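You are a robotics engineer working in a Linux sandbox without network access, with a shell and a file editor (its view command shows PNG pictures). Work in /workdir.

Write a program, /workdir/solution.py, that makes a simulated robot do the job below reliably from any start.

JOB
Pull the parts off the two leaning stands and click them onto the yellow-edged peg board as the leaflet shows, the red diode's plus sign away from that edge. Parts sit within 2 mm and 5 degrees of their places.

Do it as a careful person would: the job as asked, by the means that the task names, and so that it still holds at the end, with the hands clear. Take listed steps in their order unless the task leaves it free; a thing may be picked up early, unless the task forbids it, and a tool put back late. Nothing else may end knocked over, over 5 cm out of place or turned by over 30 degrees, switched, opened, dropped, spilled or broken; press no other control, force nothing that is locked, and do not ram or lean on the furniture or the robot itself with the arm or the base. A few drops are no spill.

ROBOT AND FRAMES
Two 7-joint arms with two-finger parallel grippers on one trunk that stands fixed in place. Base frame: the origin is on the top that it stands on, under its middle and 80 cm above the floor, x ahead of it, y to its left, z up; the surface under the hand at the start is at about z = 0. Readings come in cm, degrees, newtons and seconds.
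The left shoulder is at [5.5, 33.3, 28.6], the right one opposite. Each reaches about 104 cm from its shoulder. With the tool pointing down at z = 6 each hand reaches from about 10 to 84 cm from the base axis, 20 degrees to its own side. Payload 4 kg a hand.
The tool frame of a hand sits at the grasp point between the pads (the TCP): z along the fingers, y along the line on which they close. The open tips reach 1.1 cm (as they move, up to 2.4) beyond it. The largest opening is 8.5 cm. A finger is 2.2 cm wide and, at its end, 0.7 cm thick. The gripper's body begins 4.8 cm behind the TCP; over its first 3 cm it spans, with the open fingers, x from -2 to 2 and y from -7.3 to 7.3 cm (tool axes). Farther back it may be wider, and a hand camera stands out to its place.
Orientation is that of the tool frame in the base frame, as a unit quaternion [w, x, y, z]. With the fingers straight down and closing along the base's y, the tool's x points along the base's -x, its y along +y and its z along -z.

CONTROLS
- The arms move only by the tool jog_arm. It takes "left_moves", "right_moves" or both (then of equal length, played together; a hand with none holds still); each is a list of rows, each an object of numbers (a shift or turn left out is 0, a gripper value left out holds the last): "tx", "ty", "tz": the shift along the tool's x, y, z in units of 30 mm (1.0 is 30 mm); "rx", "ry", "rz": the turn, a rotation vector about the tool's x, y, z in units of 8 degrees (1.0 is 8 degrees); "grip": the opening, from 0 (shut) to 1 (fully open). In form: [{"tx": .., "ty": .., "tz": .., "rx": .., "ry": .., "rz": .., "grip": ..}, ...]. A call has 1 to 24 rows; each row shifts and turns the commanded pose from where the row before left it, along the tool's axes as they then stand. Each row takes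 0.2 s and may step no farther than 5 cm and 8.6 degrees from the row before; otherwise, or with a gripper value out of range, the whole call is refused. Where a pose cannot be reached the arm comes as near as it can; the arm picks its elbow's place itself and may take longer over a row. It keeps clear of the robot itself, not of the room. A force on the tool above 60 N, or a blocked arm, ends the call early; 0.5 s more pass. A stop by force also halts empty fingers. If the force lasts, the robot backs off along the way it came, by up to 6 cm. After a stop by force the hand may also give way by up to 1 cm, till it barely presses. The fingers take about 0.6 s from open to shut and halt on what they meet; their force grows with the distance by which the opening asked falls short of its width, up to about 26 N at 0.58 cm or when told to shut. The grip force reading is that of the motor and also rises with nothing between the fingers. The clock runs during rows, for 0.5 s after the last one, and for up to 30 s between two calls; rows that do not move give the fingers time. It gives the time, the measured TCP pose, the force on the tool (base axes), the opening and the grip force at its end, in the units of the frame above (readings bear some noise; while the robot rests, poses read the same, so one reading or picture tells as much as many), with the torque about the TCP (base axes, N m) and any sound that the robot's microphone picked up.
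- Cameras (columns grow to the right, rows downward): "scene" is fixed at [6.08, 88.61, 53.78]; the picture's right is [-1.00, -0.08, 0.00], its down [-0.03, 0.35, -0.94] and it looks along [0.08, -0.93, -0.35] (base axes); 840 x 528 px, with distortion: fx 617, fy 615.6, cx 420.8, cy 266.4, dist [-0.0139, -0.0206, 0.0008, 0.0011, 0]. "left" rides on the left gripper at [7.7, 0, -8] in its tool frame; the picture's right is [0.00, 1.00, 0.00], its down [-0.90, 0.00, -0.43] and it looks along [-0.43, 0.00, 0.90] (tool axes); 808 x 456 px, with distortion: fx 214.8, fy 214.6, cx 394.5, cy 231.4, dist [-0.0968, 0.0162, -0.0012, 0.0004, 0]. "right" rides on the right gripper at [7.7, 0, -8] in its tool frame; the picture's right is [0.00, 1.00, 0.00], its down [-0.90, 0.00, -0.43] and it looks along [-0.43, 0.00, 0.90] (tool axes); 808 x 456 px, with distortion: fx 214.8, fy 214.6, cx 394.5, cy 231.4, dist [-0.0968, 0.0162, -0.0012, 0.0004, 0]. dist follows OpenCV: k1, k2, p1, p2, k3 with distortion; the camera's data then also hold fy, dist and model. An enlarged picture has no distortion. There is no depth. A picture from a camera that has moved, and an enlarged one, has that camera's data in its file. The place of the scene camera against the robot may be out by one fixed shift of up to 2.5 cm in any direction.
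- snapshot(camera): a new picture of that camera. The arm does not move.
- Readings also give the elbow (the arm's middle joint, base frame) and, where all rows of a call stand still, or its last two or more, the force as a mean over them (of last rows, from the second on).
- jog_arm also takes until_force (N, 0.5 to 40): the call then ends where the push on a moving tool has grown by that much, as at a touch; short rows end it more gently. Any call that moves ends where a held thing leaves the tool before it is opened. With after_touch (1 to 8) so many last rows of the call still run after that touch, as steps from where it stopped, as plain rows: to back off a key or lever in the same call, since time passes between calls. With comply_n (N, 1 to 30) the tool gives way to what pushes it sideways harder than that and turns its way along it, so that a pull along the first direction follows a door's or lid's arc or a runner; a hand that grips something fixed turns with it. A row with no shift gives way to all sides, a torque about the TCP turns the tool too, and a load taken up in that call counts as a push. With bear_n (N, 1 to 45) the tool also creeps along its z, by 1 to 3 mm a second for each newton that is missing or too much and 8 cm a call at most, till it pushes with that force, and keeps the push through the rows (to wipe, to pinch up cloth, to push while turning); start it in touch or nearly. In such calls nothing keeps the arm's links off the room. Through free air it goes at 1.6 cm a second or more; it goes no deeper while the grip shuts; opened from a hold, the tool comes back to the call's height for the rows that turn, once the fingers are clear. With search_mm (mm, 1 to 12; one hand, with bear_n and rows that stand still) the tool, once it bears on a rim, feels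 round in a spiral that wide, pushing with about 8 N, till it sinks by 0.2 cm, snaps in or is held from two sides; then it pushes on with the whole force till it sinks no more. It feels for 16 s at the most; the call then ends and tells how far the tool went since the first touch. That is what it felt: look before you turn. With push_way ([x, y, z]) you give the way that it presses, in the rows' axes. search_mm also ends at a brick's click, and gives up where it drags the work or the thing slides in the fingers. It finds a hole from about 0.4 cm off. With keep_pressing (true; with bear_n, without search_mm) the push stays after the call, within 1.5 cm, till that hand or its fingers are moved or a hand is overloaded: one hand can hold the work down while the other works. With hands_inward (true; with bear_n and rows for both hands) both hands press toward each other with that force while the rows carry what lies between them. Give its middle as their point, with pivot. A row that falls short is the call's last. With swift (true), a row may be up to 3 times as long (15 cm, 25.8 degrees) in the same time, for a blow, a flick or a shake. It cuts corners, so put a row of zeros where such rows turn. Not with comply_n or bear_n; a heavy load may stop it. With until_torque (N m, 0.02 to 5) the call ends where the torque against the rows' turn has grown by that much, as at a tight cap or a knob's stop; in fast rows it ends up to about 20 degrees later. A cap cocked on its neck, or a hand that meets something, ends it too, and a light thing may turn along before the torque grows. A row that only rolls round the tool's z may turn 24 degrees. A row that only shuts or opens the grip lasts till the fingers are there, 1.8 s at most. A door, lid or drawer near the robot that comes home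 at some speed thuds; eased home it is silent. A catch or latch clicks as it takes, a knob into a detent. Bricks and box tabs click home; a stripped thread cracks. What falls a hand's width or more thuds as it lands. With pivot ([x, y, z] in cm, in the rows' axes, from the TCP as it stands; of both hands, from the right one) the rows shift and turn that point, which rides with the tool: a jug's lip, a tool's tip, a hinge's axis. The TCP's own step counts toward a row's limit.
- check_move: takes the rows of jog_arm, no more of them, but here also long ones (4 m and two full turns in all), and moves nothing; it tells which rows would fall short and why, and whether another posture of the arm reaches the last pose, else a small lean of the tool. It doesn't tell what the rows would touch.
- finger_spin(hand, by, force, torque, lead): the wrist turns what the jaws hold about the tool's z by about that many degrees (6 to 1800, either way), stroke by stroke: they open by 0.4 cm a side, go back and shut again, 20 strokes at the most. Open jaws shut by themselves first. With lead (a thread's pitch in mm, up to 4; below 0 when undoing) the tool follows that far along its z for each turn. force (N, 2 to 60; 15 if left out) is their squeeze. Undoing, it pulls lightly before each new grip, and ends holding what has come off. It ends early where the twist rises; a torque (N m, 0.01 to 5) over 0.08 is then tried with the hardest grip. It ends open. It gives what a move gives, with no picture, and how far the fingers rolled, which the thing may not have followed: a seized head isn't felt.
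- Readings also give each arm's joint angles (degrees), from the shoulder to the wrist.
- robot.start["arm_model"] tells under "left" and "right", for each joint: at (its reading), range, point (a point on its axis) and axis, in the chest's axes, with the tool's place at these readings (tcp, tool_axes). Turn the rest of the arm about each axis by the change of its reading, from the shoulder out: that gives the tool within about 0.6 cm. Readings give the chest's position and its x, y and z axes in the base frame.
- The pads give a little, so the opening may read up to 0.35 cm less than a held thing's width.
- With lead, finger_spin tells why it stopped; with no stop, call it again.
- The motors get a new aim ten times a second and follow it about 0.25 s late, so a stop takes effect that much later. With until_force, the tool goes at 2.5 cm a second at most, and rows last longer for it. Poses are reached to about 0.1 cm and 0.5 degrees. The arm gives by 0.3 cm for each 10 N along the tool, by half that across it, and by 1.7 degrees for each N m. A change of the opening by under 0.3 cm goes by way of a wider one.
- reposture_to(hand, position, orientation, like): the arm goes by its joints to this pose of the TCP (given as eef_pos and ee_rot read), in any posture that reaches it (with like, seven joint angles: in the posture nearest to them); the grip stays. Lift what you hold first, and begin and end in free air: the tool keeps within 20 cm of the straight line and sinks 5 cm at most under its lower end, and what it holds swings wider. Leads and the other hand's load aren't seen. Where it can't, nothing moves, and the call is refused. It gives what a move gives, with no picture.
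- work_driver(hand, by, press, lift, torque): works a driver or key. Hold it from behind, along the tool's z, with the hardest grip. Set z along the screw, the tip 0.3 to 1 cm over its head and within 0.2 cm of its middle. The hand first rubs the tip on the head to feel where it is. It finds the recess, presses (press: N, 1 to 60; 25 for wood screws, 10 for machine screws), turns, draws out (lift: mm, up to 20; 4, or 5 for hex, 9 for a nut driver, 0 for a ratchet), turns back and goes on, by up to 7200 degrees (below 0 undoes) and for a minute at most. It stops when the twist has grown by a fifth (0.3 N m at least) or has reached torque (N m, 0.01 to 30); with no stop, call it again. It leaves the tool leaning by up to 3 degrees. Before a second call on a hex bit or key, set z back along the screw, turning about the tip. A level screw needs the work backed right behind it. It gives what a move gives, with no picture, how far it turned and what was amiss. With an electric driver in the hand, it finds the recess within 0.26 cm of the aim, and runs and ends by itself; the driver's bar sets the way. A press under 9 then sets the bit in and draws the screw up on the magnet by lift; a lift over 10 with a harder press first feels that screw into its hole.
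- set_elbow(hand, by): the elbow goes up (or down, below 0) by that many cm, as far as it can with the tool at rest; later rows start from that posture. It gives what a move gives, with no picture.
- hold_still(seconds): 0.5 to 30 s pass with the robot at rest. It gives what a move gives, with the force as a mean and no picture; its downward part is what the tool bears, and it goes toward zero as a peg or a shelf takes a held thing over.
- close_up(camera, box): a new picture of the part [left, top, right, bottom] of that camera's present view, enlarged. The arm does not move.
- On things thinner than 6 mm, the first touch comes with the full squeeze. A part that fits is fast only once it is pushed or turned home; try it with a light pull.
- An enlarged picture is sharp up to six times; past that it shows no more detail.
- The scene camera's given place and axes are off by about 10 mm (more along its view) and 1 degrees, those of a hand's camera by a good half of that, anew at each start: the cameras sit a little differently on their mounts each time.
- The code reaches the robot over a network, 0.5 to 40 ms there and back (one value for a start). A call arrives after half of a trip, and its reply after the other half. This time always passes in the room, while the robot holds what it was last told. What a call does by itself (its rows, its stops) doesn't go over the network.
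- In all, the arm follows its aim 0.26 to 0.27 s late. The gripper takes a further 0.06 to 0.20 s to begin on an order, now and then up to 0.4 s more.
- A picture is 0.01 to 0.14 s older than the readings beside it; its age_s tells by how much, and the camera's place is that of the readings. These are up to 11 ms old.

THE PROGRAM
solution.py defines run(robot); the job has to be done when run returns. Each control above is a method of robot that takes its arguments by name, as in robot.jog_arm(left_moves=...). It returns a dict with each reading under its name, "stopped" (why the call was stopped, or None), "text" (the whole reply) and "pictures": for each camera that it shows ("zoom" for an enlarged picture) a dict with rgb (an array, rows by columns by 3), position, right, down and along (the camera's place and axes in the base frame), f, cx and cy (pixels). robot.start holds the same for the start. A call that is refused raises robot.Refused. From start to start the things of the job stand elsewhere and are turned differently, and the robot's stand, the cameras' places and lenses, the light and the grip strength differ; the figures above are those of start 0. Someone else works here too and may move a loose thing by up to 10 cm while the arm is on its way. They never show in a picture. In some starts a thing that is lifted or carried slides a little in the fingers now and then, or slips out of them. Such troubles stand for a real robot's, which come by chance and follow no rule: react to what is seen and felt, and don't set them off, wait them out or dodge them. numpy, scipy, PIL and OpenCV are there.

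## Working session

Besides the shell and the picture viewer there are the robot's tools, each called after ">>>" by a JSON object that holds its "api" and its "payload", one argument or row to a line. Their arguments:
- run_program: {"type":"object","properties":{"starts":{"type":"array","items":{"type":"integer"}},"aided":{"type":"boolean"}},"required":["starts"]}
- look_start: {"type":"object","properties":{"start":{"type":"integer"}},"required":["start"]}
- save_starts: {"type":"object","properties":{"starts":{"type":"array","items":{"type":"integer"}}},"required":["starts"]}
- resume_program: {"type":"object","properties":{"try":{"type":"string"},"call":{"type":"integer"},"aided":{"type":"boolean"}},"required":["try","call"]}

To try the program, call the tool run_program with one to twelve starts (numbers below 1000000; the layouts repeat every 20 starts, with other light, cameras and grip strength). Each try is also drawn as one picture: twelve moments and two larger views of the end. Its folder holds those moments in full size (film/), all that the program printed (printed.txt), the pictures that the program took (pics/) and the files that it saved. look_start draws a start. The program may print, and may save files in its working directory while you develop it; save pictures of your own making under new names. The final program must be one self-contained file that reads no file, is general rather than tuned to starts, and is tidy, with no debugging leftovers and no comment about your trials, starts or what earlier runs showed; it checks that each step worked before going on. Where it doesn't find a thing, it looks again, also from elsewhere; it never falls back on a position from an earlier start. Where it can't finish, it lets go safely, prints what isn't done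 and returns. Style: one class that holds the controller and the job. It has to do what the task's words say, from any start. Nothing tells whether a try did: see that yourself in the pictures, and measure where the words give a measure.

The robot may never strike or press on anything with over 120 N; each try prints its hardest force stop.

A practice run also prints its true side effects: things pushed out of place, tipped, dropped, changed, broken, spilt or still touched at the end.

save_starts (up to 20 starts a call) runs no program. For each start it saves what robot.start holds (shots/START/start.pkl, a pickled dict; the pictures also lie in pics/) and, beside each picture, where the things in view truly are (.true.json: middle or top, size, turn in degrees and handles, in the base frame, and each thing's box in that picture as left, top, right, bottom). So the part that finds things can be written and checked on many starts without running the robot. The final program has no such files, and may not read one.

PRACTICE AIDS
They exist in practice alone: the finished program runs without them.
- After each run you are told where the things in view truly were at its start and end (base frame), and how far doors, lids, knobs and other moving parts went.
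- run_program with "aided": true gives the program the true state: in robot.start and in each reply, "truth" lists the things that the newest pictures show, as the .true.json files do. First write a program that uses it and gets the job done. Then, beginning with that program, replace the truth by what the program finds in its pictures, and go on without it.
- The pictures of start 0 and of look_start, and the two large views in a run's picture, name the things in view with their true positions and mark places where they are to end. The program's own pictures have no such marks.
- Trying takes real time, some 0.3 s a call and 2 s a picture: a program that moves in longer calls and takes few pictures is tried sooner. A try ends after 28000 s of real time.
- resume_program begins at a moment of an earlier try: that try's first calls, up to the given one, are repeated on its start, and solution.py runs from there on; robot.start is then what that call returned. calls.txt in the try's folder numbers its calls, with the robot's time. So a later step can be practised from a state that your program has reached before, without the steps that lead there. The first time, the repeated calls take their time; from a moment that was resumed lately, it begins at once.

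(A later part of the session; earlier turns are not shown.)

```bash
cd /workdir && sed -n 1,400p src/c_class.py
```

```text
class CircuitBuilder:
    """Works with one hand at a time while the other is parked.

    A plate is a record of a pose and its holes; a part is a record of its name, the face that is up
    (kind), the plate that it lies on and its pose on that plate (place).  The grip of a held part is
    its pose in the tool.
    """

    def __init__(self, robot):
        self.robot, self.state = robot, robot.start
        self.hand = HANDS[1]
        self.aims = {hand: self.tool(hand) for hand in HANDS}
        self.openings = dict.fromkeys(HANDS, FULL_OPENING)
        self.shoulders = {hand: np.add(robot.start["chest position"], robot.start["arm_model"][hand]["point"][0] * (1 - UP))
                          for hand in HANDS}
        self.cameras = {hand: np.linalg.inv(self.tool(hand)) @ camera_pose(robot.start["pictures"][hand])
                        for hand in HANDS}
        self.mounts = {hand: np.eye(4) for hand in HANDS}
        self.parked = set()
        self.table = Record(pose=np.eye(4), holes=None)
        self.board = Record(pose=None, holes=BOARD_HOLES)
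        self.stands, self.leaflet, self.parts = [], None, []
        self.held = self.grasp = self.grip = None
        self.hands = ()  # those whose cameras are calibrated
        self.snapped, self.failures = False, Counter()  # in the present step
        self.trouble = None

    # ------------------------------------------------------------ moving

    def tool(self, hand=None):
        hand = hand or self.hand
        pose = shift(*self.state[hand + "_eef_pos"])
        pose[:3, :3] = Rotation.from_quat(np.roll(self.state[hand + "_ee_rot"], -1)).as_matrix()
        return pose

    def holding(self):
        return -0.9 < self.state[self.hand + "_opening"] - self.grasp.width < 0.4

    def heed(self, reply):
        """Takes in the readings and sounds of a move."""
        self.state = reply
        self.snapped |= "snap" in reply["text"]
        if self.held is not None and not self.holding():
            part, self.held = self.held, None
            self.aims[self.hand] = self.tool()
            part.plate, part.place, part.lost = self.table, self.tool() @ self.grip, True
            raise RuntimeError(f"the {part.name} has slipped out of the fingers")

    def send(self, rows, **options):
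        self.heed(self.robot.jog_arm(**{self.hand + "_moves": rows}, **options))
        return self.state["stopped"]

    def jog(self, poses, trust=0.25, **options):
        """Goes through the poses, and tells if it got there unstopped.

        The rows are steps from the robot's own aim, which cannot be read; the belief about it
        leans toward each reading by the given trust.
        """
        rows = rows_through(self.aims[self.hand], poses)
        for first in range(0, len(rows), 24):
            if self.send(rows[first:first + 24], **options):
                self.aims[self.hand] = self.tool()
                return False
        self.aims[self.hand] = poses[-1] @ nudge(trust * offset(poses[-1], self.tool()))
        return True

    def creep(self, goal, step=0.4, force=10, trust=0.25):
        """Goes straight and slowly to a pose, and tells if it got there without a touch."""
        return self.jog(line(self.aims[self.hand], goal, step), trust, until_force=force)

    def settle(self, goal):
        """Creeps to a pose and works off what friction leaves of the way."""
        for _ in range(4):
            if not self.creep(goal, trust=0.5) or np.linalg.norm(offset(goal, self.tool())[:3]) < 0.07:
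                break

    def set_opening(self, opening):
        if opening != self.openings[self.hand]:
            self.openings[self.hand] = opening
            self.send([{"grip": min(opening / FULL_OPENING, 1)}, {}])

    def solids(self, but):
        """All that a hand has to keep clear of, but for one part."""
        found = [block(np.eye(4), (-200, -200, -50), (200, 200, 0)),
                 rod((0, 0, 0), (0, 0, 4), 4), rod((-8, 0, 8.5), (4, 0, 8.5), 2.8), rod((-1, 0, 8), (-14, 0, 80), 2)]
        found += [rod(shoulder * (1, 1, 0), shoulder + 14 * UP, 4.9) for shoulder in self.shoulders.values()]
        if self.board.pose is not None:
            found.append(block(self.board.pose, (-10.3, -11, -2), (10.3, 10.4, SEAT)))
        if len(self.stands) < 2:
            found.append(block(np.eye(4), (-200, -200, 0), (200, 200, 17)))
        if self.leaflet is None:
            found.append(block(np.eye(4), (52, -200, 0), (200, 200, 25)))
        else:
            found.append(block(self.leaflet, (-40, 0, -20), (40, 30.5, 0.5)))
        for stand in self.stands:
            found.append(block(stand.pose, (-7, -11.5, -8), (7, 11.3, SEAT)))
            ground = shift(*stand.pose[:2, 3], 0) @ turn("z", -90)
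            outside = np.sign(offset(ground, self.board.pose)[0]) * -37
            found.append(block(ground, (outside - 27, -60, 0), (outside + 27, 60, 7)))
        for part in self.parts:
            if part is not but and not part.lost:
                kind, pose = part.kind, pose_of(part)
                found += [block(pose, (*-kind.half, 0), (*kind.half, THICK)), block(pose, *kind.bump)]
        return found

    def shape(self):
        """The outline of the working hand and what it holds."""
        if self.held is None:
            return hand_shape(self.openings[self.hand])
        return np.r_[hand_shape(self.grasp.width), part_shape(self.held.kind, self.grip)]

    def room(self, hand, poses, shape, solids):
        """For each pose, the gap around the hand; -inf where it is out of reach."""
        room, reached = np.full(len(poses), -np.inf), in_reach(self.shoulders[hand], poses)
        room[reached] = gaps(poses[reached], shape, solids)
        return room

    def exits(self, hand, pose, shape, solids):
        """Poses in the open that a straight shift from a pose leads to: the nearest few at each height."""
        least = min(0, gaps(pose[None], shape, solids)[0]) - 0.05
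        found = []
        for height in (0, 2, 4, 7, 10, 14, 19, 25):
            ends = nudge(np.c_[ASIDE, np.full(len(ASIDE), height), np.zeros((len(ASIDE), 3))]) @ pose
            ends = ends[self.room(hand, ends, shape, solids + [LOW_THINGS]) > TRAVEL_GAP]
            found += islice((end for end in ends[:12]
                             if self.room(hand, line(pose, end, 0.7), shape, solids).min() > least), 3)
        return found

    def routes(self, start, goal):
        """Free ways between poses, the shortest first: a slow leg out, a swing in the open, a slow leg in."""
        shape, solids = self.shape(), self.solids(self.held)
        roll = self.state[self.hand + "_joint angles"][6]
        step = offset(start, goal)
        if np.linalg.norm(step[:3]) < 9 and np.linalg.norm(step[3:]) < 0.25:
            least = min(0, *gaps(np.array([start, goal]), shape, solids)) - 0.05
            if self.room(self.hand, line(start, goal, 0.7), shape, solids).min() > least:
                yield [line(start, goal, 0.5)]
        pairs = product(self.exits(self.hand, start, shape, solids), self.exits(self.hand, goal, shape, solids))
        for a, b in sorted(pairs, key=lambda pair: np.linalg.norm(np.diff(np.array([start, *pair, goal])[:, :3, 3], axis=0), axis=1) @ (1.5, 1, 1.5)):
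            middle = swing(self.shoulders[self.hand], a, b, roll)
            if self.room(self.hand, middle, shape, solids + [LOW_THINGS]).min() > TRAVEL_GAP:
                yield [line(start, a, 0.8), middle, line(b, goal, 0.8)]

    def confirmed(self, legs):
        """Whether the robot itself finds all of a route in reach."""
        poses = np.concatenate([leg[::-1][::len(leg) // 7 + 1][::-1] for leg in legs])
        rows = rows_through(self.aims[self.hand], poses)
        return "fall short" not in self.robot.check_move(**{self.hand + "_moves": rows})["text"]

    def follow(self, goal):
        """Takes the best route to a pose, and tells if there was one."""
        for legs in islice(self.routes(self.aims[self.hand], goal), 0, 16, 3):
            if self.confirmed(legs):
                for index, leg in enumerate(legs):
                    if np.abs(offset(self.aims[self.hand], leg[-1])).max() < 0.01:
                        continue
                    if not (self.jog(leg) if index == 1 else self.jog(leg, until_force=12)):
                        raise RuntimeError(f"the {self.hand} hand was stopped on its way: {self.state['stopped']}")
                    if index == 1:
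                        self.heed(self.robot.set_elbow(hand=self.hand, by=30))
                return True
        return False

    def hub(self, toward):
        """A high, upright pose on the way from the shoulder to a point, with the wrist unwound."""
        shoulder = self.shoulders[self.hand]
        bearing = np.degrees(np.arctan2(toward[1] - shoulder[1], toward[0] - shoulder[0]))
        return shift(*shoulder[:2], 32) @ turn("z", bearing) @ shift(41, 0, 0) @ turn("z", 180) @ DOWN

    def reposture(self, goal):
        """Goes by the joints from one high pose to another, and ends with the elbow up and the wrist unwound if it can."""
        rotation = np.roll(Rotation.from_matrix(goal[:3, :3]).as_quat(), 1)
        move = dict(hand=self.hand, position=goal[:3, 3].tolist(), orientation=rotation.tolist())
        try:
            reply = self.robot.reposture_to(**move, like=joint_angles(self.shoulders[self.hand], goal[None])[0].tolist())
        except self.robot.Refused:
            self.note("REFUSED posture")
            reply = self.robot.reposture_to(**move, like=list(self.state[self.hand + "_joint angles"]))
        self.heed(reply)
        self.aims[self.hand] = goal

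    def rise(self):
        """Brings the hand to a height where it may move by its joints."""
        pose = self.aims[self.hand]
        if not (pose[2, 3] > 27 or self.follow(self.hub(pose[:, 3]))
                or self.creep(shift(0, 0, 32 - pose[2, 3]) @ pose, 1)):
            raise RuntimeError(f"the {self.hand} hand finds no way up")

    def travel(self, goal):
        """Goes to a pose, if need be by way of a hub, and tells if it got there."""
        if self.follow(goal):
            return True
        self.rise()
        self.reposture(self.hub(goal[:, 3]))
        return self.follow(goal)

    def approach(self, goal, back):
        """Goes to the open pose next to a goal that lies most nearly so far back along the tool."""
        shape, solids, ideal = self.shape(), self.solids(self.held), goal @ shift(0, 0, -back)
        room = self.room(self.hand, line(goal, ideal, 0.7), shape, solids)
        ends = [ideal] if room.min() > 0 and room[-1] > TRAVEL_GAP else self.exits(self.hand, goal, shape, solids)
        if not ends or not self.travel(min(ends, key=lambda end: np.linalg.norm(end - ideal))):
            raise RuntimeError(f"the {self.hand} hand finds no way to {goal[:3, 3].round(1)}")

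    def close_in(self, goal):
        if not self.follow(goal):
            raise RuntimeError(f"the {self.hand} hand cannot reach {goal[:3, 3].round(1)}")

    def park(self):
        if self.hand not in self.parked:
            self.rise()
            self.reposture(self.hub(self.shoulders[self.hand] * (2, 1.3, 1)))
            self.parked.add(self.hand)

    def use(self, hand, toward):
        """Parks the other hand and turns this one toward a point."""
        if hand != self.hand or hand in self.parked:
            self.park()
            self.hand = hand
            self.parked.discard(hand)
            self.reposture(self.hub(toward))

    # ------------------------------------------------------------ looking

    def snapshot(self):
        return make_view(self.robot.snapshot(camera=self.hand)["pictures"][self.hand], self.mounts[self.hand])

    def zoom(self, pose, half):
        """An enlarged view of a patch of a plane."""
        lens = make_view(self.robot.start["pictures"][self.hand], np.eye(4))
        lens.pose = self.tool() @ self.cameras[self.hand] @ self.mounts[self.hand]
        pixels = project(lens, transform(pose, grid((-half[0], half[0]), (-half[1], half[1])).reshape(-1, 3)))
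        size = np.array(lens.rgb.shape[1::-1])
        box = np.r_[np.clip(pixels.min(0), 0, size - 60), np.clip(pixels.max(0), 60, size)]
        picture = self.robot.close_up(camera=self.hand, box=box.astype(int).tolist())["pictures"]["zoom"]
        return make_view(picture, self.mounts[self.hand])

    def viewpoints(self, target):
        """Open poses from which the camera faces a plane, and how poor and far each is."""
        lean, bearing, roll, away = np.array(list(product((0, 15, 30, 45), range(0, 360, 45), range(0, 360, 30),
                                                          (30, 38, 48)))).T
        turns = Rotation.from_euler("ZYZ", np.c_[bearing, lean, roll - bearing], degrees=True).as_rotvec()
        sights, solids = target @ nudge(np.c_[0 * turns, turns]), self.solids(self.held)
        poses = sights @ DOWN @ nudge(np.c_[-self.cameras[self.hand][:3, 3] - away[:, None] * UP, 0 * turns])
        way = offset(self.aims[self.hand], poses)
        hidden = gaps(sights, np.array([(0, 0, z, 0.2 * z) for z in range(5, 30, 4)]), solids) < 0
        costs = ((lean / 22) ** 2 + (away - 30) / 8 + np.linalg.norm(way[:, :3], axis=1) / 40 + 5 * hidden
                 + np.linalg.norm(way[:, 3:], axis=1) / 3 + strain(self.shoulders[self.hand], poses))
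        free = self.room(self.hand, poses, self.shape(), solids + [LOW_THINGS]) > TRAVEL_GAP + 1
        return poses[free], costs[free]

    def looks(self, target, count):
        """Goes to one viewpoint of a plane after another, each with the camera elsewhere."""
        poses, costs = self.viewpoints(target)
        ways = unit((poses @ self.cameras[self.hand] - target)[:, :3, 3])
        for _ in range(min(count, len(poses))):
            best = costs.argmin()
            costs += 4 * np.exp(-6 * ((ways - ways[best]) ** 2).sum(1)) + kinship(poses[best], poses)
            if self.travel(poses[best]):
                yield poses[best]

    def find_board(self):
        """Looks for the board by its yellow edge, first from where the hand is."""
        around = self.board.pose if self.board.pose is not None else shift(*AHEAD)
        for _ in chain([None], self.looks(around, 4)):
            for guess in board_guesses(self.snapshot()):
                view = self.zoom(guess, (12, 12))
                fit = find_plate(view, guess, BOARD_HOLES)
                if fit and has_yellow_edge(view, fit.pose):
                    self.board.pose = fit.pose
                    return True
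        return False

    def calibrate(self):
        """Finds how the hand's camera is mounted from views of the board; returns wide views taken meanwhile."""
        poses, costs = self.viewpoints(self.board.pose)
        axes, seen, wide = poses[:, :3, :3], [], []
        for _ in range(min(12, len(poses))):
            sets = np.array([axes] + [np.broadcast_to(turned, axes.shape) for turned, _, _ in seen])
            spread = sets - sets.mean(0)
            gain = np.linalg.slogdet(np.einsum("snij,snik->njk", spread, spread) + 0.05 * np.eye(3))[1]
            best = (gain - 0.3 * costs).argmax()
            costs += 20 * kinship(poses[best], poses) ** 8
            if not self.travel(poses[best]):
                continue
            view = self.zoom(self.board.pose, (12, 12))
            fit = find_plate(view, self.board.pose, BOARD_HOLES)
            if fit and has_yellow_edge(view, fit.pose):
                seen.append((axes[best], view.stated, fit.marks))
                wide.append(self.snapshot())
                self.mounts[self.hand], self.board.pose, miss = fit_mount(seen, fit.pose)
                if miss > 0.06:  # the board has been moved between the views
                    seen, self.board.pose = [], fit.pose
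                if len(seen) == 4:
                    return [Record(**{**vars(view), "pose": view.stated @ self.mounts[self.hand]}) for view in wide]
            elif self.find_board():
                seen = []
        return None

    def find_leaflet(self, views):
        """Adds two views of the space behind the board to the given ones, and returns the leaflet's plane."""
        near = shift(self.board.pose[0, 3] + 19, self.board.pose[1, 3], 0) @ turn("z", -90) @ turn("x", LEAFLET_TILT)
        views = views + [self.snapshot() for _ in islice(self.looks(near @ shift(0, 9, 0), 5), 2)]
        return fit_leaflet(views, self.board.pose)

    def find_stand(self, side):
        """Looks for a stand to one side of the board; returns its plate and a view of it."""
        near = shift(self.board.pose[0, 3] - 4, self.board.pose[1, 3] + 22 * side, STAND_HEIGHT)
        for _ in self.looks(near @ turn("z", -90) @ turn("x", STAND_TILT), 4):
            for guess in stand_guesses(self.snapshot(), near[:, 3], self.leaflet):
                if all(np.linalg.norm(offset(guess, stand.pose)[:3]) > 12 for stand in self.stands):
                    stand = Record(pose=guess, holes=STAND_HOLES, views=[])
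                    if self.view_stand(stand):
                        return stand
        raise RuntimeError("a stand is not to be seen")

    def view_stand(self, stand):
        view = self.zoom(stand.pose, (8, 12))
        fit = find_plate(view, stand.pose, STAND_HOLES)
        if fit:
            stand.pose = fit.pose
            stand.views.append((view, fit.pose))
        return fit is not None

    def take_stock(self):
        """Lists the parts that the views of the stands show, and tells if all are there."""
        self.parts = []
        pegs = nudge(np.c_[lattice(9, 15).reshape(-1, 3) / 2 + SEAT * UP, np.zeros((135, 3))])
        for name, kind in KINDS.items():
            wanted, seen = sum(step[0] == name for step in CIRCUIT), []
            for stand, heading in product(self.stands, range(0, 360, 90)):
                for view, pose in stand.views:
                    places = pegs @ turn("z", heading)
                    seen += [(score, stand, np.linalg.inv(pose) @ read_heading([view], kind, pose @ place))
                             for score, place in zip(likeness(view, kind, pose @ places, 0.2), places) if score > 0.9]
            for _, stand, place in sorted(seen, key=lambda entry: -entry[0]):
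                if wanted and self.unoccupied(kind, stand.pose @ place):
                    self.parts.append(Record(name=name, kind=kind, plate=stand, place=place, fast=False, lost=False))
                    wanted -= 1
        return len(self.parts) == len(CIRCUIT)

    def unoccupied(self, kind, pose):
        """Whether a part at a pose would be clear of the listed parts."""
        others = [block(pose_of(part), (*-part.kind.half, -0.3), (*part.kind.half, 0.4)) for part in self.parts]
        return not others or gaps(pose[None], part_shape(kind, np.eye(4)), others)[0] > 0

    def survey(self):
        """Finds the board, the leaflet, the stands and the parts on them."""
        self.stands, self.leaflet, self.parts = [], None, []
        self.use("left", AHEAD)
        views = self.find_board() and self.calibrate()
        if not views:
            raise RuntimeError("the board is not to be seen")
        self.leaflet = self.find_leaflet(views)
        self.note("LEAFLET", self.leaflet)
        for side in (1, -1):
            self.stands.append(self.find_stand(side))
        looks = [self.looks(stand.pose, 3) for stand in self.stands]
        for index in (1, 0) * 3:
            if self.take_stock():
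                break
            if next(looks[index], None) is not None:
                self.view_stand(self.stands[index])
        for name in (Counter(step[0] for step in CIRCUIT) - Counter(part.name for part in self.parts)).elements():
            self.parts.append(Record(name=name, kind=KINDS[name], plate=self.stands[0], place=np.eye(4),
                                     fast=False, lost=True))
        self.use("right", self.board.pose[:, 3])
        self.hands = HANDS if self.calibrate() else HANDS[:1]

    def refit(self, view, plate):
        """Refines a plate's pose from a view, and tells if it still lies where it was."""
        expected = level(plate.pose) if plate is self.board else plate.pose
        fit = fit_plate(view, expected, plate.holes, 0.6, (0.3, 0.3, 0.15, 0.4, 0.4, 1.5))
        if not fit or fit.count < 5:
            return False
        move = offset(plate.pose, recentre(view, fit.pose, plate.holes))
        if np.linalg.norm(move[:3]) > 0.6 or np.linalg.norm(move[3:]) > 0.04:
            return False
        plate.pose = fit.pose
        return True

    def check_part(self, part):
        """Refines the pose of a part that lies before the hand, and tells if it is there."""
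        view = self.zoom(pose_of(part), (7.5, 6))
        leeway = LOOSE
        if part.plate.holes and self.refit(view, part.plate):
            leeway = (0.15, 0.15, 0.03, 0.3, 0.3, 2)
        expected = pose_of(part)
        pose, score = spot_part(view, part.kind, expected, leeway)
        self.note("check", part.name, dv(expected, pose), round(score, 2))
        if score > 0.45:
            part.place = np.linalg.inv(part.plate.pose) @ pose
        return score > 0.45

    def check_grip(self, view):
        """Measures how the held part sits in the hand."""
        tool = view.stated @ np.linalg.inv(self.cameras[self.hand])
        leeway = (0.1, 0.5, 0.12, 4, 1.5, 3) if self.grasp.lengthwise else (0.5, 0.1, 0.12, 1.5, 3, 2)
```

```bash
cd /workdir && sed -n 400,800p src/c_class.py
```

```text
        leeway = (0.1, 0.5, 0.12, 4, 1.5, 3) if self.grasp.lengthwise else (0.5, 0.1, 0.12, 1.5, 3, 2)
        expected = tool @ np.linalg.inv(self.grasp.pose)
        pose, score = spot_part(view, self.held.kind, expected, leeway)
        self.note("grip", dv(expected, pose), round(score, 2))
        if score > 0.3:
            self.grip = np.linalg.inv(tool) @ pose
        return score > 0.3

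    def has_room(self, kind, pose):
        """Whether a part at a pose would lie outside all that is known to be solid."""
        spine = pose @ nudge([(x, 0, THICK / 2, 0, 0, 0) for x in np.linspace(-1, 1, 9) * (kind.half[0] - 0.5)])
        return (gaps(spine, np.zeros((1, 4)), self.solids(None)) < -0.05).sum() < 3

    def guesses(self, views, kind, middle):
        """The likeliest few poses of a stray part near a point."""
        known = [(part.kind, pose_of(part)) for part in self.parts
                 if not part.lost and kind.tone in (part.kind.tone, "light")]
        views = [without(view, known) for view in views]
        planes = [shift(*middle[:2], z) for z in (0, 1.5)]
        planes += [stand.pose @ shift(0, 0, 0.3) for stand in self.stands
                   if np.linalg.norm(stand.pose[:2, 3] - middle[:2]) < 25]
        poses = [pose for view, plane in product(views, planes) for pose in sweep(view, kind, plane, 16)]
        poses.sort(key=lambda pose: -sum(likeness(view, kind, pose[None], reach)[0]
                                         for view, reach in product(views, (0.2, 0.4))))
        found = []
        for pose in poses:
            if len(found) < 3 and all(np.linalg.norm((pose - other)[:3, 3]) > 1.5 for other in found):
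                found += [pose] * int(self.has_room(kind, pose))
        return found

    def best_fit(self, views, guesses):
        """Of guesses (kind and pose) at a stray part, the score, kind and pose of that which the views bear out."""
        fits = [(kind, *home_in(views, kind, pose)) for kind, pose in guesses]
        fits = [(score, kind, pose) for kind, pose, score in fits if self.has_room(kind, pose)]
        return max(fits, key=lambda fit: fit[0], default=(0, None, None))

    def ground(self, pose):
        """The plane on which a stray part lies, brought to its place."""
        under = [stand.pose for stand in self.stands if (np.abs(offset(stand.pose, pose)[:3]) < (7, 12, 2)).all()]
        plane = np.array(under[0] if under else np.eye(4))
        plane[:3, 3] = pose[:3, 3]
        return plane

    def search(self, part, step):
        """Looks for a lost part, first where it was lost, and notes how it lies."""
        places = [shift(*pose_of(part)[:2, 3], 2), self.board.pose, *(stand.pose for stand in self.stands),
                  *(shift(x, 0, 0) @ self.board.pose for x in (-18, 14))]
        faces = FACES[part.name]
        for hand, place in product(sorted(self.hands, key=lambda hand: hand != self.hand), places):
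            self.use(hand, place[:, 3])
            views = [self.zoom(place, (15, 15)) for _ in self.looks(place, 3)]
            if len(views) < 2:
                continue
            guesses = [(kind, pose) for kind in faces for pose in self.guesses(views, kind, place[:3, 3])]
            score, kind, pose = self.best_fit(views, guesses + [(faces[0], self.board.pose @ seats(step)[0])])
            self.note("SEARCH", part.name, place, score, kind and kind.roll, pose)
            if score < 0.55:
                continue
            views = [self.zoom(pose, (7.5, 7.5)) for _ in self.looks(self.ground(pose), 3)]
            score, kind, pose = self.best_fit(views, [(kind, pose) for kind in faces if len(views) > 1])
            if score > 0.68:
                if kind.roll != 90:
                    kind, pose = read_face(views, part.name, pose)
                self.note("FOUND", score, kind.roll, pose, self.true(part.name, pose))
                # A part that lies rolled is gripped half upright, so that the lower finger clears the ground.
                lie = np.linalg.inv(self.ground(pose)) @ pose
                place = pose @ turn("x", -0.4 * np.degrees(np.arctan2(lie[2, 1], lie[2, 2])))
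                part.kind, part.plate, part.place, part.lost = kind, self.table, place, False
                return
        raise LookupError(f"the {part.name} is nowhere to be seen")

    # ------------------------------------------------------------ planning

    def grasp_costs(self, hand, grasp, poses, lift, solids):
        """For a part at each of many poses, what it costs to have it in a grasp there; inf if that cannot be."""
        shape, tools = hand_shape(grasp.opening), poses @ grasp.pose
        room = self.room(hand, tools, shape, solids)
        free = room > -SQUEEZE
        room[free] = np.minimum(room[free], self.room(hand, poses[free] @ shift(0, 0, lift) @ grasp.pose, shape, solids))
        costs = 6 * strain(self.shoulders[hand], tools) + 400 * np.clip(-room, 0, 1)
        costs[free] += 25 * np.clip(0.8 - gaps(tools[free], bulk(grasp.opening), solids), 0, 1)
        return np.where(room > -SQUEEZE, costs, np.inf)

    def seat_costs(self, step, hand, grasp, solids):
        costs = self.grasp_costs(hand, grasp, self.board.pose @ seats(step), HOVER, solids)
        return costs + 30 * (grasp.tilt < -20) + LAST_RESORT * (grasp.gap < 0)

    def sites(self, kind, solids):
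        """Free poses for a part: on the table before and behind the board, and aslant on the board's pegs."""
        x, y = self.board.pose[:2, 3]
        poses = [shift(along, y + aside, 0) @ turn("z", heading) for along, aside, heading
                 in product(np.arange(10, x + 30, 2.5), range(-12, 13, 3), range(0, 360, 30))]
        poses += [self.board.pose @ shift(*hole + PEG_TOP * UP) @ turn("z", heading)
                  for hole, heading in product(lattice(4, 4).reshape(-1, 3), range(45, 360, 90))]
        poses = np.array(poses) @ shift(0, 0, -kind.bump[0][2])
        return poses[gaps(poses, part_shape(kind, shift(0, 0, 1.6)), solids) > 1.5]

    def onward_costs(self, step, sites, solids):
        """What it costs to bring a part from each site to the step's seat."""
        ways = sorted(((grasp.cost + self.seat_costs(step, hand, grasp, solids).min(), hand, grasp)
                       for hand in self.hands for grasp in grasps(KINDS[step[0]])), key=lambda way: way[0])
        onward = [cost + self.grasp_costs(hand, grasp, sites, 4, solids) for cost, hand, grasp in ways[:10]]
        distances = np.linalg.norm((sites - self.board.pose)[:, :2, 3], axis=1)
        return np.min(onward, 0).clip(max=LAST_RESORT) + 0.3 * distances + 100 * (sites[:, 2, 3] > 0)

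    def picks(self, name, solids):
        """The ways to have a part of a kind in hand, each with its cost, the cheapest first."""
        if self.held is not None:
            return [(0, self.held, self.hand, self.grasp)]
        loose = [part for part in self.parts if part.name == name and not part.fast]
        loose = [part for part in loose if part.plate.holes != STAND_HOLES][:1] or loose
        poses = np.array([pose_of(part) for part in loose])
        found = [(cost + grasp.cost + 4 * (hand != self.hand) + self.penalty(hand, grasp), part, hand, grasp)
                 for hand, grasp in product(self.hands, grasps(loose[0].kind))
                 for cost, part in zip(self.grasp_costs(hand, grasp, poses, PULL, solids), loose) if cost < np.inf]
        return sorted(found, key=lambda pick: pick[0])

    def penalty(self, hand, grasp):
        return 40 * self.failures[hand, grasp.key] ** 2

    def passable(self, part, hand, grasp, end):
        """Whether a hand with a part gets out into the open from where it picks it and from where it leaves it."""
        shape = np.r_[hand_shape(grasp.width), part_shape(part.kind, np.linalg.inv(grasp.pose))]
        poses = [end @ shift(0, 0, HOVER)] + [pose_of(part) @ shift(0, 0, PULL)] * (self.held is None)
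        return all(self.exits(hand, pose @ grasp.pose, shape, self.solids(part)) for pose in poses)

    def plan(self, step):
        """The cheapest way to a step's seat: a part, a hand, a grasp, and a site to regrip at or None."""
        picks = self.picks(step[0], self.solids(self.held))
        solids, plans = self.solids(picks[0][1] if picks else None), []
        for cost, part, hand, grasp in picks:
            if part.kind.roll:
                if self.held is not None or self.passable(part, hand, grasp, pose_of(part)):
                    self.note("plan flip", round(cost), hand, grasp.key)
                    return part, hand, grasp, None
                continue
            costs = cost + self.seat_costs(step, hand, grasp, solids)
            costs += self.penalty(hand, grasp) * (self.held is not None)
            plans.append((costs.min(), part, hand, grasp, self.board.pose @ seats(step)[costs.argmin()], False))
        for regrip in (False, True) if plans else ():
            if regrip:
                sites = self.sites(KINDS[step[0]], solids)
                onward = self.onward_costs(step, sites, solids)
                for cost, part, hand, grasp in picks[:10] if len(sites) else []:
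                    costs = cost + REGRIP_COST + onward + self.grasp_costs(hand, grasp, sites, 4, solids)
                    plans += [(costs[i], part, hand, grasp, sites[i], True) for i in costs.argsort()[:3]]
            for cost, part, hand, grasp, end, aside in sorted(plans, key=lambda plan: plan[0]):
                if cost < (np.inf if regrip else picks[0][0] + REGRIP_COST) and self.passable(part, hand, grasp, end):
                    self.note("plan", step, round(cost), hand, grasp.key, pose_of(part), end if aside else "")
                    return part, hand, grasp, end if aside else None
        raise RuntimeError(f"no {step[0]} can be brought to its seat")

    # ------------------------------------------------------------ handling

    def grab(self, part, grasp, shut=0.0):
        """Closes the fingers on a part, toward the given opening."""
        def over(height):
            return pose_of(part) @ shift(0, 0, height) @ grasp.pose

        self.set_opening(grasp.opening)
        self.approach(over(PULL), 4.5)
        if not self.check_part(part):
            part.lost = True
            raise RuntimeError(f"the {part.name} is not where it was")
        self.close_in(over(PULL))
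        self.settle(over(PULL))
        self.creep(over(0), 0.2, 6)
        self.note("at", dv(over(0), self.tool()))
        self.grasp = grasp
        self.set_opening(shut)
        self.note("closed", self.state[self.hand + "_opening"], round(grasp.width, 2), self.state[self.hand + "_force"])
        if not self.holding():
            self.set_opening(grasp.opening)
            self.creep(over(PULL))
            part.lost = part.plate.holes != STAND_HOLES
            raise RuntimeError(f"the fingers missed the {part.name}")
        self.held, self.grip = part, np.linalg.inv(grasp.pose)

    def pick(self, part, hand, grasp):
        self.use(hand, pose_of(part)[:, 3])
        self.grab(part, grasp)
        if not self.creep(pose_of(part) @ shift(0, 0, PULL) @ grasp.pose, 0.25, 20):
            raise RuntimeError(f"the {part.name} does not come off")

    def meet(self, goals):
        """Goes by the joints to the easiest of some poses high between the shoulders."""
        shoulder = self.shoulders[self.hand]
        self.rise()
        self.parked.discard(self.hand)
        self.reposture(self.hub(shoulder * (2, 1, 1)))
        self.reposture(goals[strain(shoulder, np.array(goals)).argmin()])

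    def take_over(self, part, pose, fingers):
        """Gently grips a part that the other hand holds out at about a pose, beside that hand's fingers, if any."""
        self.meet([pose @ turn("z", heading) @ shift(0, 0, 10) @ DOWN for heading in (0, 180)])
        view = self.zoom(pose, (7.5, 4))
        pose, _ = max((spot_part(view, kind, pose, LOOSE) for kind in FACES[part.name][:2]), key=lambda fit: fit[1])
        part.plate, (part.kind, part.place) = self.table, read_face([view], part.name, pose)
        taken = None if fingers is None else offset(part.place, fingers)[0]
        hold = 0 if taken is None else taken - np.copysign(HANDS_APART, taken)
        self.note("handover", part.kind.roll, pose, taken, hold)
        grasp = min((make_grasp(KINDS[part.name], heading, hold, 0, DEEP_GAP) for heading in (0, 180)),
                    key=lambda grasp: np.linalg.norm(offset(self.tool(), part.place @ grasp.pose)[3:]))
        self.grab(part, grasp, grasp.width - 0.3)

    def hand_over(self):
        """Passes the held part to the other hand, which so gets it by another face."""
        part, giver, taker = self.held, self.hand, HANDS[self.hand == HANDS[0]]
        kind, given = part.kind, self.grasp
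        meeting = shift(*MEETING) @ turn("x", np.sign(self.shoulders[taker][1]) * kind.roll / 2)
        self.meet([meeting @ turn("z", heading) @ np.linalg.inv(self.grip) for heading in (0, 180)])
        self.check_grip(self.zoom(self.tool() @ self.grip, (7.5, 4)))
        grip = self.grip
        middle = self.tool() @ grip @ shift(0, 0, THICK / 2 if kind.roll == 180 else KINDS[part.name].half[1])
        pose = max((middle @ turn("x", roll) @ shift(0, 0, -THICK / 2) for roll in (kind.roll, -kind.roll)),
                   key=lambda pose: pose[:3, 2] @ self.shoulders[taker])
        fingers = None if given.lengthwise else self.tool() @ np.linalg.inv(given.pose) @ shift(given.hold, 0, 0)
        self.hand, self.held = taker, None
        if self.attempt(self.take_over, part, pose, fingers):
            leaving, staying = giver, taker
        else:
            leaving, staying = taker, giver
            self.grasp, self.grip, part.kind, part.lost = given, grip, kind, False
        self.hand, self.held = leaving, None
        self.set_opening(min(self.state[leaving + "_opening"] + 1.5, FULL_OPENING))
        self.hand = staying
        self.set_opening(0)
        self.hand = leaving
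        self.creep(self.aims[leaving] @ shift(0, 0, -9), 1)
        self.attempt(self.park)
        self.hand, self.held = staying, part
        if staying == giver:
            raise self.trouble

    def release(self, plate, place):
        """Lets go of the held part and draws back from it."""
        part, self.held = self.held, None
        part.plate, part.place = plate, place
        self.set_opening(self.grasp.opening - 0.1)
        self.creep(shift(0, 0, 1.6) @ self.aims[self.hand], force=15)

    def put_down(self, site):
        def over(height):
            return site @ shift(0, 0, height) @ np.linalg.inv(self.grip)

        self.approach(over(PULL), 3)
        self.check_grip(self.zoom(self.tool() @ self.grip, (5, 4)))
        self.close_in(over(PULL))
        self.creep(over(-0.3), 0.15, 4)
        self.note("down", dv(site, self.tool() @ self.grip))
        self.release(self.table, site)

    def bear(self, **options):
        """Presses straight down on what the hand touches."""
        self.send([{}, {}], bear_n=PRESS_FORCE, push_way=(-self.tool()[2, :3]).tolist(), **options)
        self.aims[self.hand] = self.tool()

    def insert(self, seat):
        """Pushes the held part down at a pose, feeling round it if need be, and tells if it went in."""
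        def over(height):
            return seat @ shift(0, 0, height) @ np.linalg.inv(self.grip)

        self.settle(over(0.7))
        self.creep(over(-0.6), 0.12, 7)
        self.note("pressed", dv(seat, self.tool() @ self.grip), self.state[self.hand + "_force"], self.snapped)
        if not self.snapped:
            self.bear(search_mm=5)
            self.note("searched", dv(seat, self.tool() @ self.grip), self.state[self.hand + "_force"], self.snapped)
        miss = offset(seat, self.tool() @ self.grip)
        return self.snapped or (miss[2] < 0.2 and np.linalg.norm(miss[:2]) < 0.4)

    def tap(self, part):
        """Presses a part that lies in its seat home with the shut fingers."""
        def over(height):
            return pose_of(part) @ shift(0, 0, height) @ self.grasp.pose

        top = part.kind.bump[1][2] + tip_reach(0) - tip_reach(self.grasp.width)
        self.close_in(over(top + 0.5))
        self.set_opening(0)
        self.creep(over(0), 0.2, 4)
        self.bear()
        self.note("tapped", dv(over(0), self.tool()), self.state[self.hand + "_force"])
        self.creep(over(top + 0.5), force=15)

    def press_on(self, step):
        """Clicks the held part onto its seat."""
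        def hover():
            return self.board.pose @ seat @ shift(0, 0, HOVER) @ np.linalg.inv(self.grip)

        part = self.held
        seat = seats(step)[self.seat_costs(step, self.hand, self.grasp, self.solids(part)).argmin()]
        for _ in range(2):
            self.approach(hover(), 4.5)
            if not self.refit(self.zoom(self.board.pose, (12, 12)), self.board):
                raise RuntimeError("the board is not where it was")
            self.close_in(hover())
            view = self.zoom(self.board.pose @ seat @ shift(0, 0, 1), (8, 8))
            if self.refit(view, self.board):
                break
            self.note("REFIT failed")
        self.check_grip(view)
        seated = self.board.pose @ seat @ np.linalg.inv(self.grip)
        if gaps(seated[None], bulk(self.grasp.width), self.solids(part))[0] < 0:
            self.note("NO LEAN")
            self.grip[:3, :3] = self.grasp.pose[:3, :3].T  # no room to lean the hand; the press rights the part
        if not self.insert(self.board.pose @ seat):
            self.creep(hover(), force=20)
            raise RuntimeError(f"the {part.name} does not go into its seat")
        self.release(self.board, seat)
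        if not self.snapped:
            self.tap(part)
        self.approach(self.aims[self.hand], 4)
        part.lost = not (self.snapped and self.check_part(part))
        if part.lost:
            raise RuntimeError(f"the {part.name} does not click on")

    # ------------------------------------------------------------ the job

    def recover(self):
        """Draws back into the open and looks where the board is now."""
        if self.held is None and self.openings[self.hand] == 0:
            self.set_opening(self.grasp.opening)
        self.approach(self.aims[self.hand], 4)
        if not self.find_board():
            raise RuntimeError("the board is not to be seen")

    def is_done(self, step):
        """Whether a part has clicked and is seen in the step's seat; if so, it is noted as fast."""
        for part, seat in product(self.parts, seats(step)):
            if self.snapped and part.name == step[0] and part is not self.held and not part.lost:
                if np.linalg.norm(offset(self.board.pose @ seat, pose_of(part)) * (1, 1, 1, 2, 2, 4)) < 0.7:
                    part.plate, part.place, part.fast = self.board, seat, True
                    return True
        return False

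    def advance(self, step):
        """Brings a part one move nearer to the step's seat."""
        for part in self.parts:
            if part.lost and part.name == step[0]:
                return self.search(part, step)
        part, hand, grasp, site = self.plan(step)
        self.failures[hand, grasp.key] += 1
        if self.held is None:
            self.pick(part, hand, grasp)
        if part.kind.roll:
            self.hand_over()
        elif site is None:
            self.press_on(step)
        else:
            self.put_down(site)
        self.failures[hand, grasp.key] -= 1

    def attempt(self, action, *arguments):
        """Does something that may go wrong, and tells if it went well."""
        try:
            action(*arguments)
        except (RuntimeError, ValueError, cv2.error, self.robot.Refused) as trouble:
            self.note("TROUBLE", repr(trouble) if not isinstance(trouble, (ValueError, cv2.error)) else traceback.format_exc())
            self.trouble = trouble
            return False
        return True

    def do_step(self, step):
        self.snapped, self.failures, well = False, Counter(), True
        for _ in range(ATTEMPTS):
            well = self.attempt(self.advance, step) if well else self.attempt(self.recover)
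            if self.is_done(step):
                return
        raise RuntimeError(f"the {step[0]} could not be put on ({self.trouble})")

    def lay_aside(self):
        """Lays the held part on the free table or, failing that, on whatever is below it."""
        solids = self.solids(self.held)
        sites = self.sites(self.held.kind, solids)
        for index in self.grasp_costs(self.hand, self.grasp, sites, 4, solids).argsort()[:3]:
            if self.held is not None:
                self.attempt(self.put_down, sites[index])
        if self.held is not None:
            self.creep(shift(0, 0, -self.tool()[2, 3]) @ self.aims[self.hand], force=4)
            self.release(self.table, self.tool() @ self.grip)

    def build(self):
        """Does the job, or else says what is left of it; either way the hands end empty and parked."""
        steps = list(CIRCUIT)
        try:
            if not any(self.attempt(self.survey) for _ in range(3)):
                raise RuntimeError(self.trouble)
            while steps:
                self.do_step(steps[0])
                steps.pop(0)
        except (RuntimeError, LookupError) as trouble:
            print(f"Stopped: {trouble}. Not on the board: {', '.join(step[0] for step in steps)}.")
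        if self.held is not None:
            self.attempt(self.lay_aside)
        self.attempt(self.park)
```

```bash
cd /workdir && cat src/x_dev.py build.sh ev.sh t26.py gd.py
```

```text
import pickle, time, traceback, sys, copy
np.set_printoptions(precision=2, suppress=True, linewidth=200)
def six(T):
    return np.r_[T[:3,3],Rotation.from_matrix(T[:3,:3]).as_euler('ZYX',degrees=True)].round(2)
def dv(a,b):
    v=offset(a,b);return np.r_[v[:3],np.degrees(v[3:])].round(2)
class Spy:
    def __init__(s,robot,log,start=None):
        s.r=robot;s.start=start or robot.start;s.Refused=robot.Refused;s.log=log;s.n=0;s.truth=None;s.low=99;s.t=0;s.spent={}
    def __getattr__(s,name):
        def call(**kw):
            s.n+=1
            t=time.time();r=getattr(s.r,name)(**kw);s.spent[name]=round(s.spent.get(name,0)+time.time()-t,1)
            if 't' in r: s.t=r['t']
            if name=='snapshot': s.truth=r.get('truth')
            extra=[l for l in r['text'].split('\n') if not l.startswith(('left','right','chest','head','t:'))]
            if name=='check_move':
                if 'fall short' in r['text']: s.log('  CHECK',r['text'][:200].replace('\n',' '))
            elif name not in('snapshot','close_up'):
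                if name=='reposture_to': s.log('  reposture',np.round(kw['like']).astype(int),np.round(r[kw['hand']+'_joint angles']).astype(int))
                s.low=min(s.low,r['left_elbow'][2],r['right_elbow'][2])
                extra=[(e[:e.index(' (')]+' touch' if 'by as much as was asked' in e else e[:250]) for e in extra if e and 'mean' not in e]
                if extra: s.log('  %s'%name,extra)
            return r
        return call
class Dev(CircuitBuilder):
    def __init__(s,robot,start=None):
        s.lines=open('log.txt','w');s.views=[];s.saved={}
        super().__init__(Spy(robot,s.note,start));s.t0=time.time();s.state=robot.start
    def note(s,*a):
        if a[0] in('TROUBLE','REFIT failed'): s.wanted=getattr(s,'wanted',set())|set(range(s.robot.n-12,s.robot.n+6))
        print('[%d %.0f %s]'%(s.robot.n,s.robot.t,s.hand[0]),*[six(x) if getattr(x,'shape',0)==(4,4) else x for x in a],file=s.lines,flush=True)
    def keep(s,v):
        f=sys._getframe(2)
        s.views.append(dict({k:x for k,x in vars(v).items() if k not in('grey','tones')},tag=f.f_code.co_name,hand=s.hand,n=s.robot.n,board=s.board.pose,stands=[x.pose for x in s.stands],grip=s.grip,held=s.held and s.held.name,
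            camera=s.cameras[s.hand],parts=[(p.name,p.plate.pose@p.place) for p in s.parts if p is not s.held and not p.lost],roll=s.held and s.held.kind.roll,opening=s.openings[s.hand],truth=s.robot.truth));return v
    def snapshot(s): return s.keep(super().snapshot())
    def zoom(s,*a): return s.keep(super().zoom(*a))
    def save(s):
        old=[getattr(x,'views',None) for x in s.stands]
        for x in s.stands: x.views=[]
        s.saved[s.robot.n]=pickle.dumps({k:v for k,v in vars(s).items() if k not in('robot','lines','views','saved','state','t0','L')})
        for x,o in zip(s.stands,old): x.views=o
    def send(s,*a,**k):
        return super().send(*a,**k)
    def follow(s,goal):
        ok=super().follow(goal)
        s.note('follow',sys._getframe(1).f_code.co_name,goal,ok and np.round(s.state[s.hand+'_joint angles']).astype(int),ok and dv(goal,s.tool())[:3]);return ok
    def true(s,name,pose):
        T=s.robot.snapshot(camera=s.hand).get('truth') or []
        T=[t for t in T if t['name'].startswith(name)]
        if T:
            t=min(T,key=lambda t:np.linalg.norm(t['centre']-pose[:3,3]));return 'true',offset(pose,shift(*t['centre']))[:3],t['yaw'],t['tilt']
    def calibrate(s):
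        r=super().calibrate();s.note('mount',dv(np.eye(4),s.mounts[s.hand]),s.board.pose);return r
def run(robot):
    if 'RESUME' in globals():
        L=pickle.load(open('/workdir/runs/%s/log.pkl'%RESUME[0],'rb'))
        d=Dev(robot,L['start'] if 'start' in L else pickle.load(open('/workdir/shots/%s/start.pkl'%RESUME[0].split('start')[1],'rb')))
        if 'saved' in L: vars(d).update(pickle.loads(L['saved'][RESUME[1]]))
        d.L=L;d.robot.n=RESUME[1]
    else: d=Dev(robot)
    try: MAIN(d)
    except BaseException:
        d.note(traceback.format_exc());print(traceback.format_exc()[-400:])
    d.note('end: real %.0f s, lowest elbow %.0f'%(time.time()-d.t0,d.robot.low),d.robot.spent,'cpu',round(time.process_time()))
    pickle.dump(dict(views=[v for v in d.views if v['n'] in getattr(d,'wanted',())],mounts=d.mounts,board=d.board.pose,stands=[x.pose for x in d.stands],leaflet=d.leaflet,saved=d.saved,start=dict(d.robot.start)),open('log.pkl','wb'))
#!/bin/bash
# build.sh [main-expression | file.py]
cd /workdir
cat src/[a-w]_*.py src/x_dev.py > solution.py
if [ -f "$1" ]; then cat "$1" >> solution.py; else echo "def MAIN(d): ${1:-d.build()}" >> solution.py; fi
python -c "import ast;ast.parse(open('/workdir/solution.py').read())"
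#!/bin/bash
# ev.sh RUN [pattern]: compact event list
grep -E "${2:-TROUBLE|SEARCH|FOUND|DROP|searched|tapped|end:|Error|no side|plan flip}" /workdir/runs/$1/log.txt | sed -E 's/(\.[0-9]{2})[0-9]+/\1/g; s/np.float64//; s/ +/ /g; s/\[ /[/g; s/array//; s/^\[([0-9]+) [0-9]+ (.)\]/\1\2/; s/SEARCH ([a-z ]+) \[[^]]*\]/SEARCH \1/' | cut -c1-${3:-130} | awk '{k=$0; sub(/^[^ ]+ /,"",k); if (c[k]++<2) print}'
from t4 import *
D=pickle.load(open('grips.pkl','rb'))
def dv(a,b):
    v=offset(a,b);return np.r_[v[:3],np.degrees(v[3:])].round(2)
def old(d):
    leeway = (0.1, 0.5, 0.12, 4, 1.5, 3) if d.grasp.lengthwise else (0.5, 0.1, 0.12, 1.5, 3, 2)
    return spot_part(d.view, KINDS[d.name], d.e, leeway)
def new(d):
    kind=KINDS[d.name]
    leeway = np.array((0.1, 0.5, 0.25, 5, 1.5, 2) if d.grasp.lengthwise else (0.5, 0.1, 0.25, 1.5, 4, 1.5))
    st=(.2,.2,.15,3,3,3)
    steps=[np.arange(-int(2.6*m/s),int(2.6*m/s)+1)*s if i in((1,2,3) if d.grasp.lengthwise else (0,2,4)) else [0] for i,(m,s) in enumerate(zip(leeway,st))]
    mv=np.array(list(product(*steps)),float);pen=np.linalg.norm(mv/leeway,axis=1);mv[:,3:]=np.radians(mv[:,3:])
    P=d.e@nudge(mv);sc=likeness(d.view,kind,P,.2)+likeness(d.view,kind,P,.1)-.03*pen
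    return max((fit_part([d.view],kind,d.e,leeway,p) for p in [d.e,*P[sc.argsort()[-4:]]]),key=lambda f:f[1])
if __name__=='__main__':
  O=[];N=[]
  for i,d in enumerate(D):
    d.e=d.view.tool@np.linalg.inv(d.grasp.pose)
    (p,s),(q,t)=old(d),new(d);O.append(s);N.append(t)
    if s<.7 or np.linalg.norm(offset(p,q)[:3])>.15:
        print(i,d.name[:3],'%d,%.0f,%d'%d.grasp.key,*dv(d.e,p),'%.2f |'%s,*dv(d.e,q),'%.2f |'%t,d.after[-1].split(']')[0].replace('  ',' ')[:30],d.after[-1][-5:])
    d.view.tones={}
  print(np.percentile(O,[2,10,30,50]),np.percentile(N,[2,10,30,50]))
from t4 import *
import re
from PIL import Image
CAM=None
def views(r,tag='grip'):
    st=pickle.load(open('shots/0/start.pkl','rb'))
    class S: start=st
    cam=CircuitBuilder(S).cameras
    calls=[int(l.split()[0]) for l in open('runs/%s/calls.txt'%r) if l.strip().endswith('close_up')]
    pics=sorted(glob.glob('runs/%s/pics/*_zoom.png'%r),key=lambda f:int(os.path.basename(f).split('_')[0]))
    assert len(calls)==len(pics),(len(calls),len(pics))
    pic=dict(zip(calls,pics));mounts={};H={'l':'left','r':'right'}
    def get(n,h):
        p=json.load(open(pic[n][:-3]+'json'));p['rgb']=np.array(Image.open(pic[n]).convert('RGB'));v=make_view(p,mounts[h]);v.tool=v.stated@np.linalg.inv(cam[H[h]]);v.n=n;return v
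    lines=[]
    for l in open('runs/%s/log.txt'%r):
        m=re.match(r'\[(\d+) \d+ (.)\] (.*)',l)
        if not m: continue
        n,h,t=int(m[1]),m[2],m[3]
        if t.startswith('mount'):
            v=np.array(t[t.index('[')+1:t.index(']')].split(),float);v[3:]=np.radians(v[3:]);mounts[h]=nudge(v)
        lines.append((n,h,t))
    return get,lines,calls
def grips(r):
    get,lines,_=views(r);g=None;out=[]
    for i,(n,h,t) in enumerate(lines):
        if t.startswith('plan flip'): g=None
        elif t.startswith('handover'): g=None
        elif t.startswith('plan'):
            m=re.match(r"plan \('([a-z ]+)'.*?\) \d+ \w+ (\(.*?\)) \[",t.replace('np.float64',''));key=eval(m[2])
            g=(m[1],make_grasp(KINDS[m[1]],*key,TIP_GAP if round(key[1],3)==round(key[1],1) else DEEP_GAP))
        elif t.startswith('DROP f') or t.startswith('DROP s') or 'slipped' in t: g=None
        elif t.startswith('check') and g and i and lines[i-1][2].startswith('follow') and not t.startswith('check '+g[0]): g=None
        elif t.startswith('grip') and g:
            after=[x[2] for x in lines[i+1:i+9] if x[2].startswith(('pressed','searched'))]
            if after: out.append(Record(r=r,view=get(n,h),name=g[0],grasp=g[1],old=t,after=after))
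    return out
if __name__=='__main__':
    D=[]
    for r in sorted(glob.glob('runs/03[13]*')):
        try: D+=grips(r[5:])
        except Exception as e: print(r,repr(e))
    for d in D: d.view.grey=None
    pickle.dump(D,open('grips.pkl','wb'));print(len(D))
```

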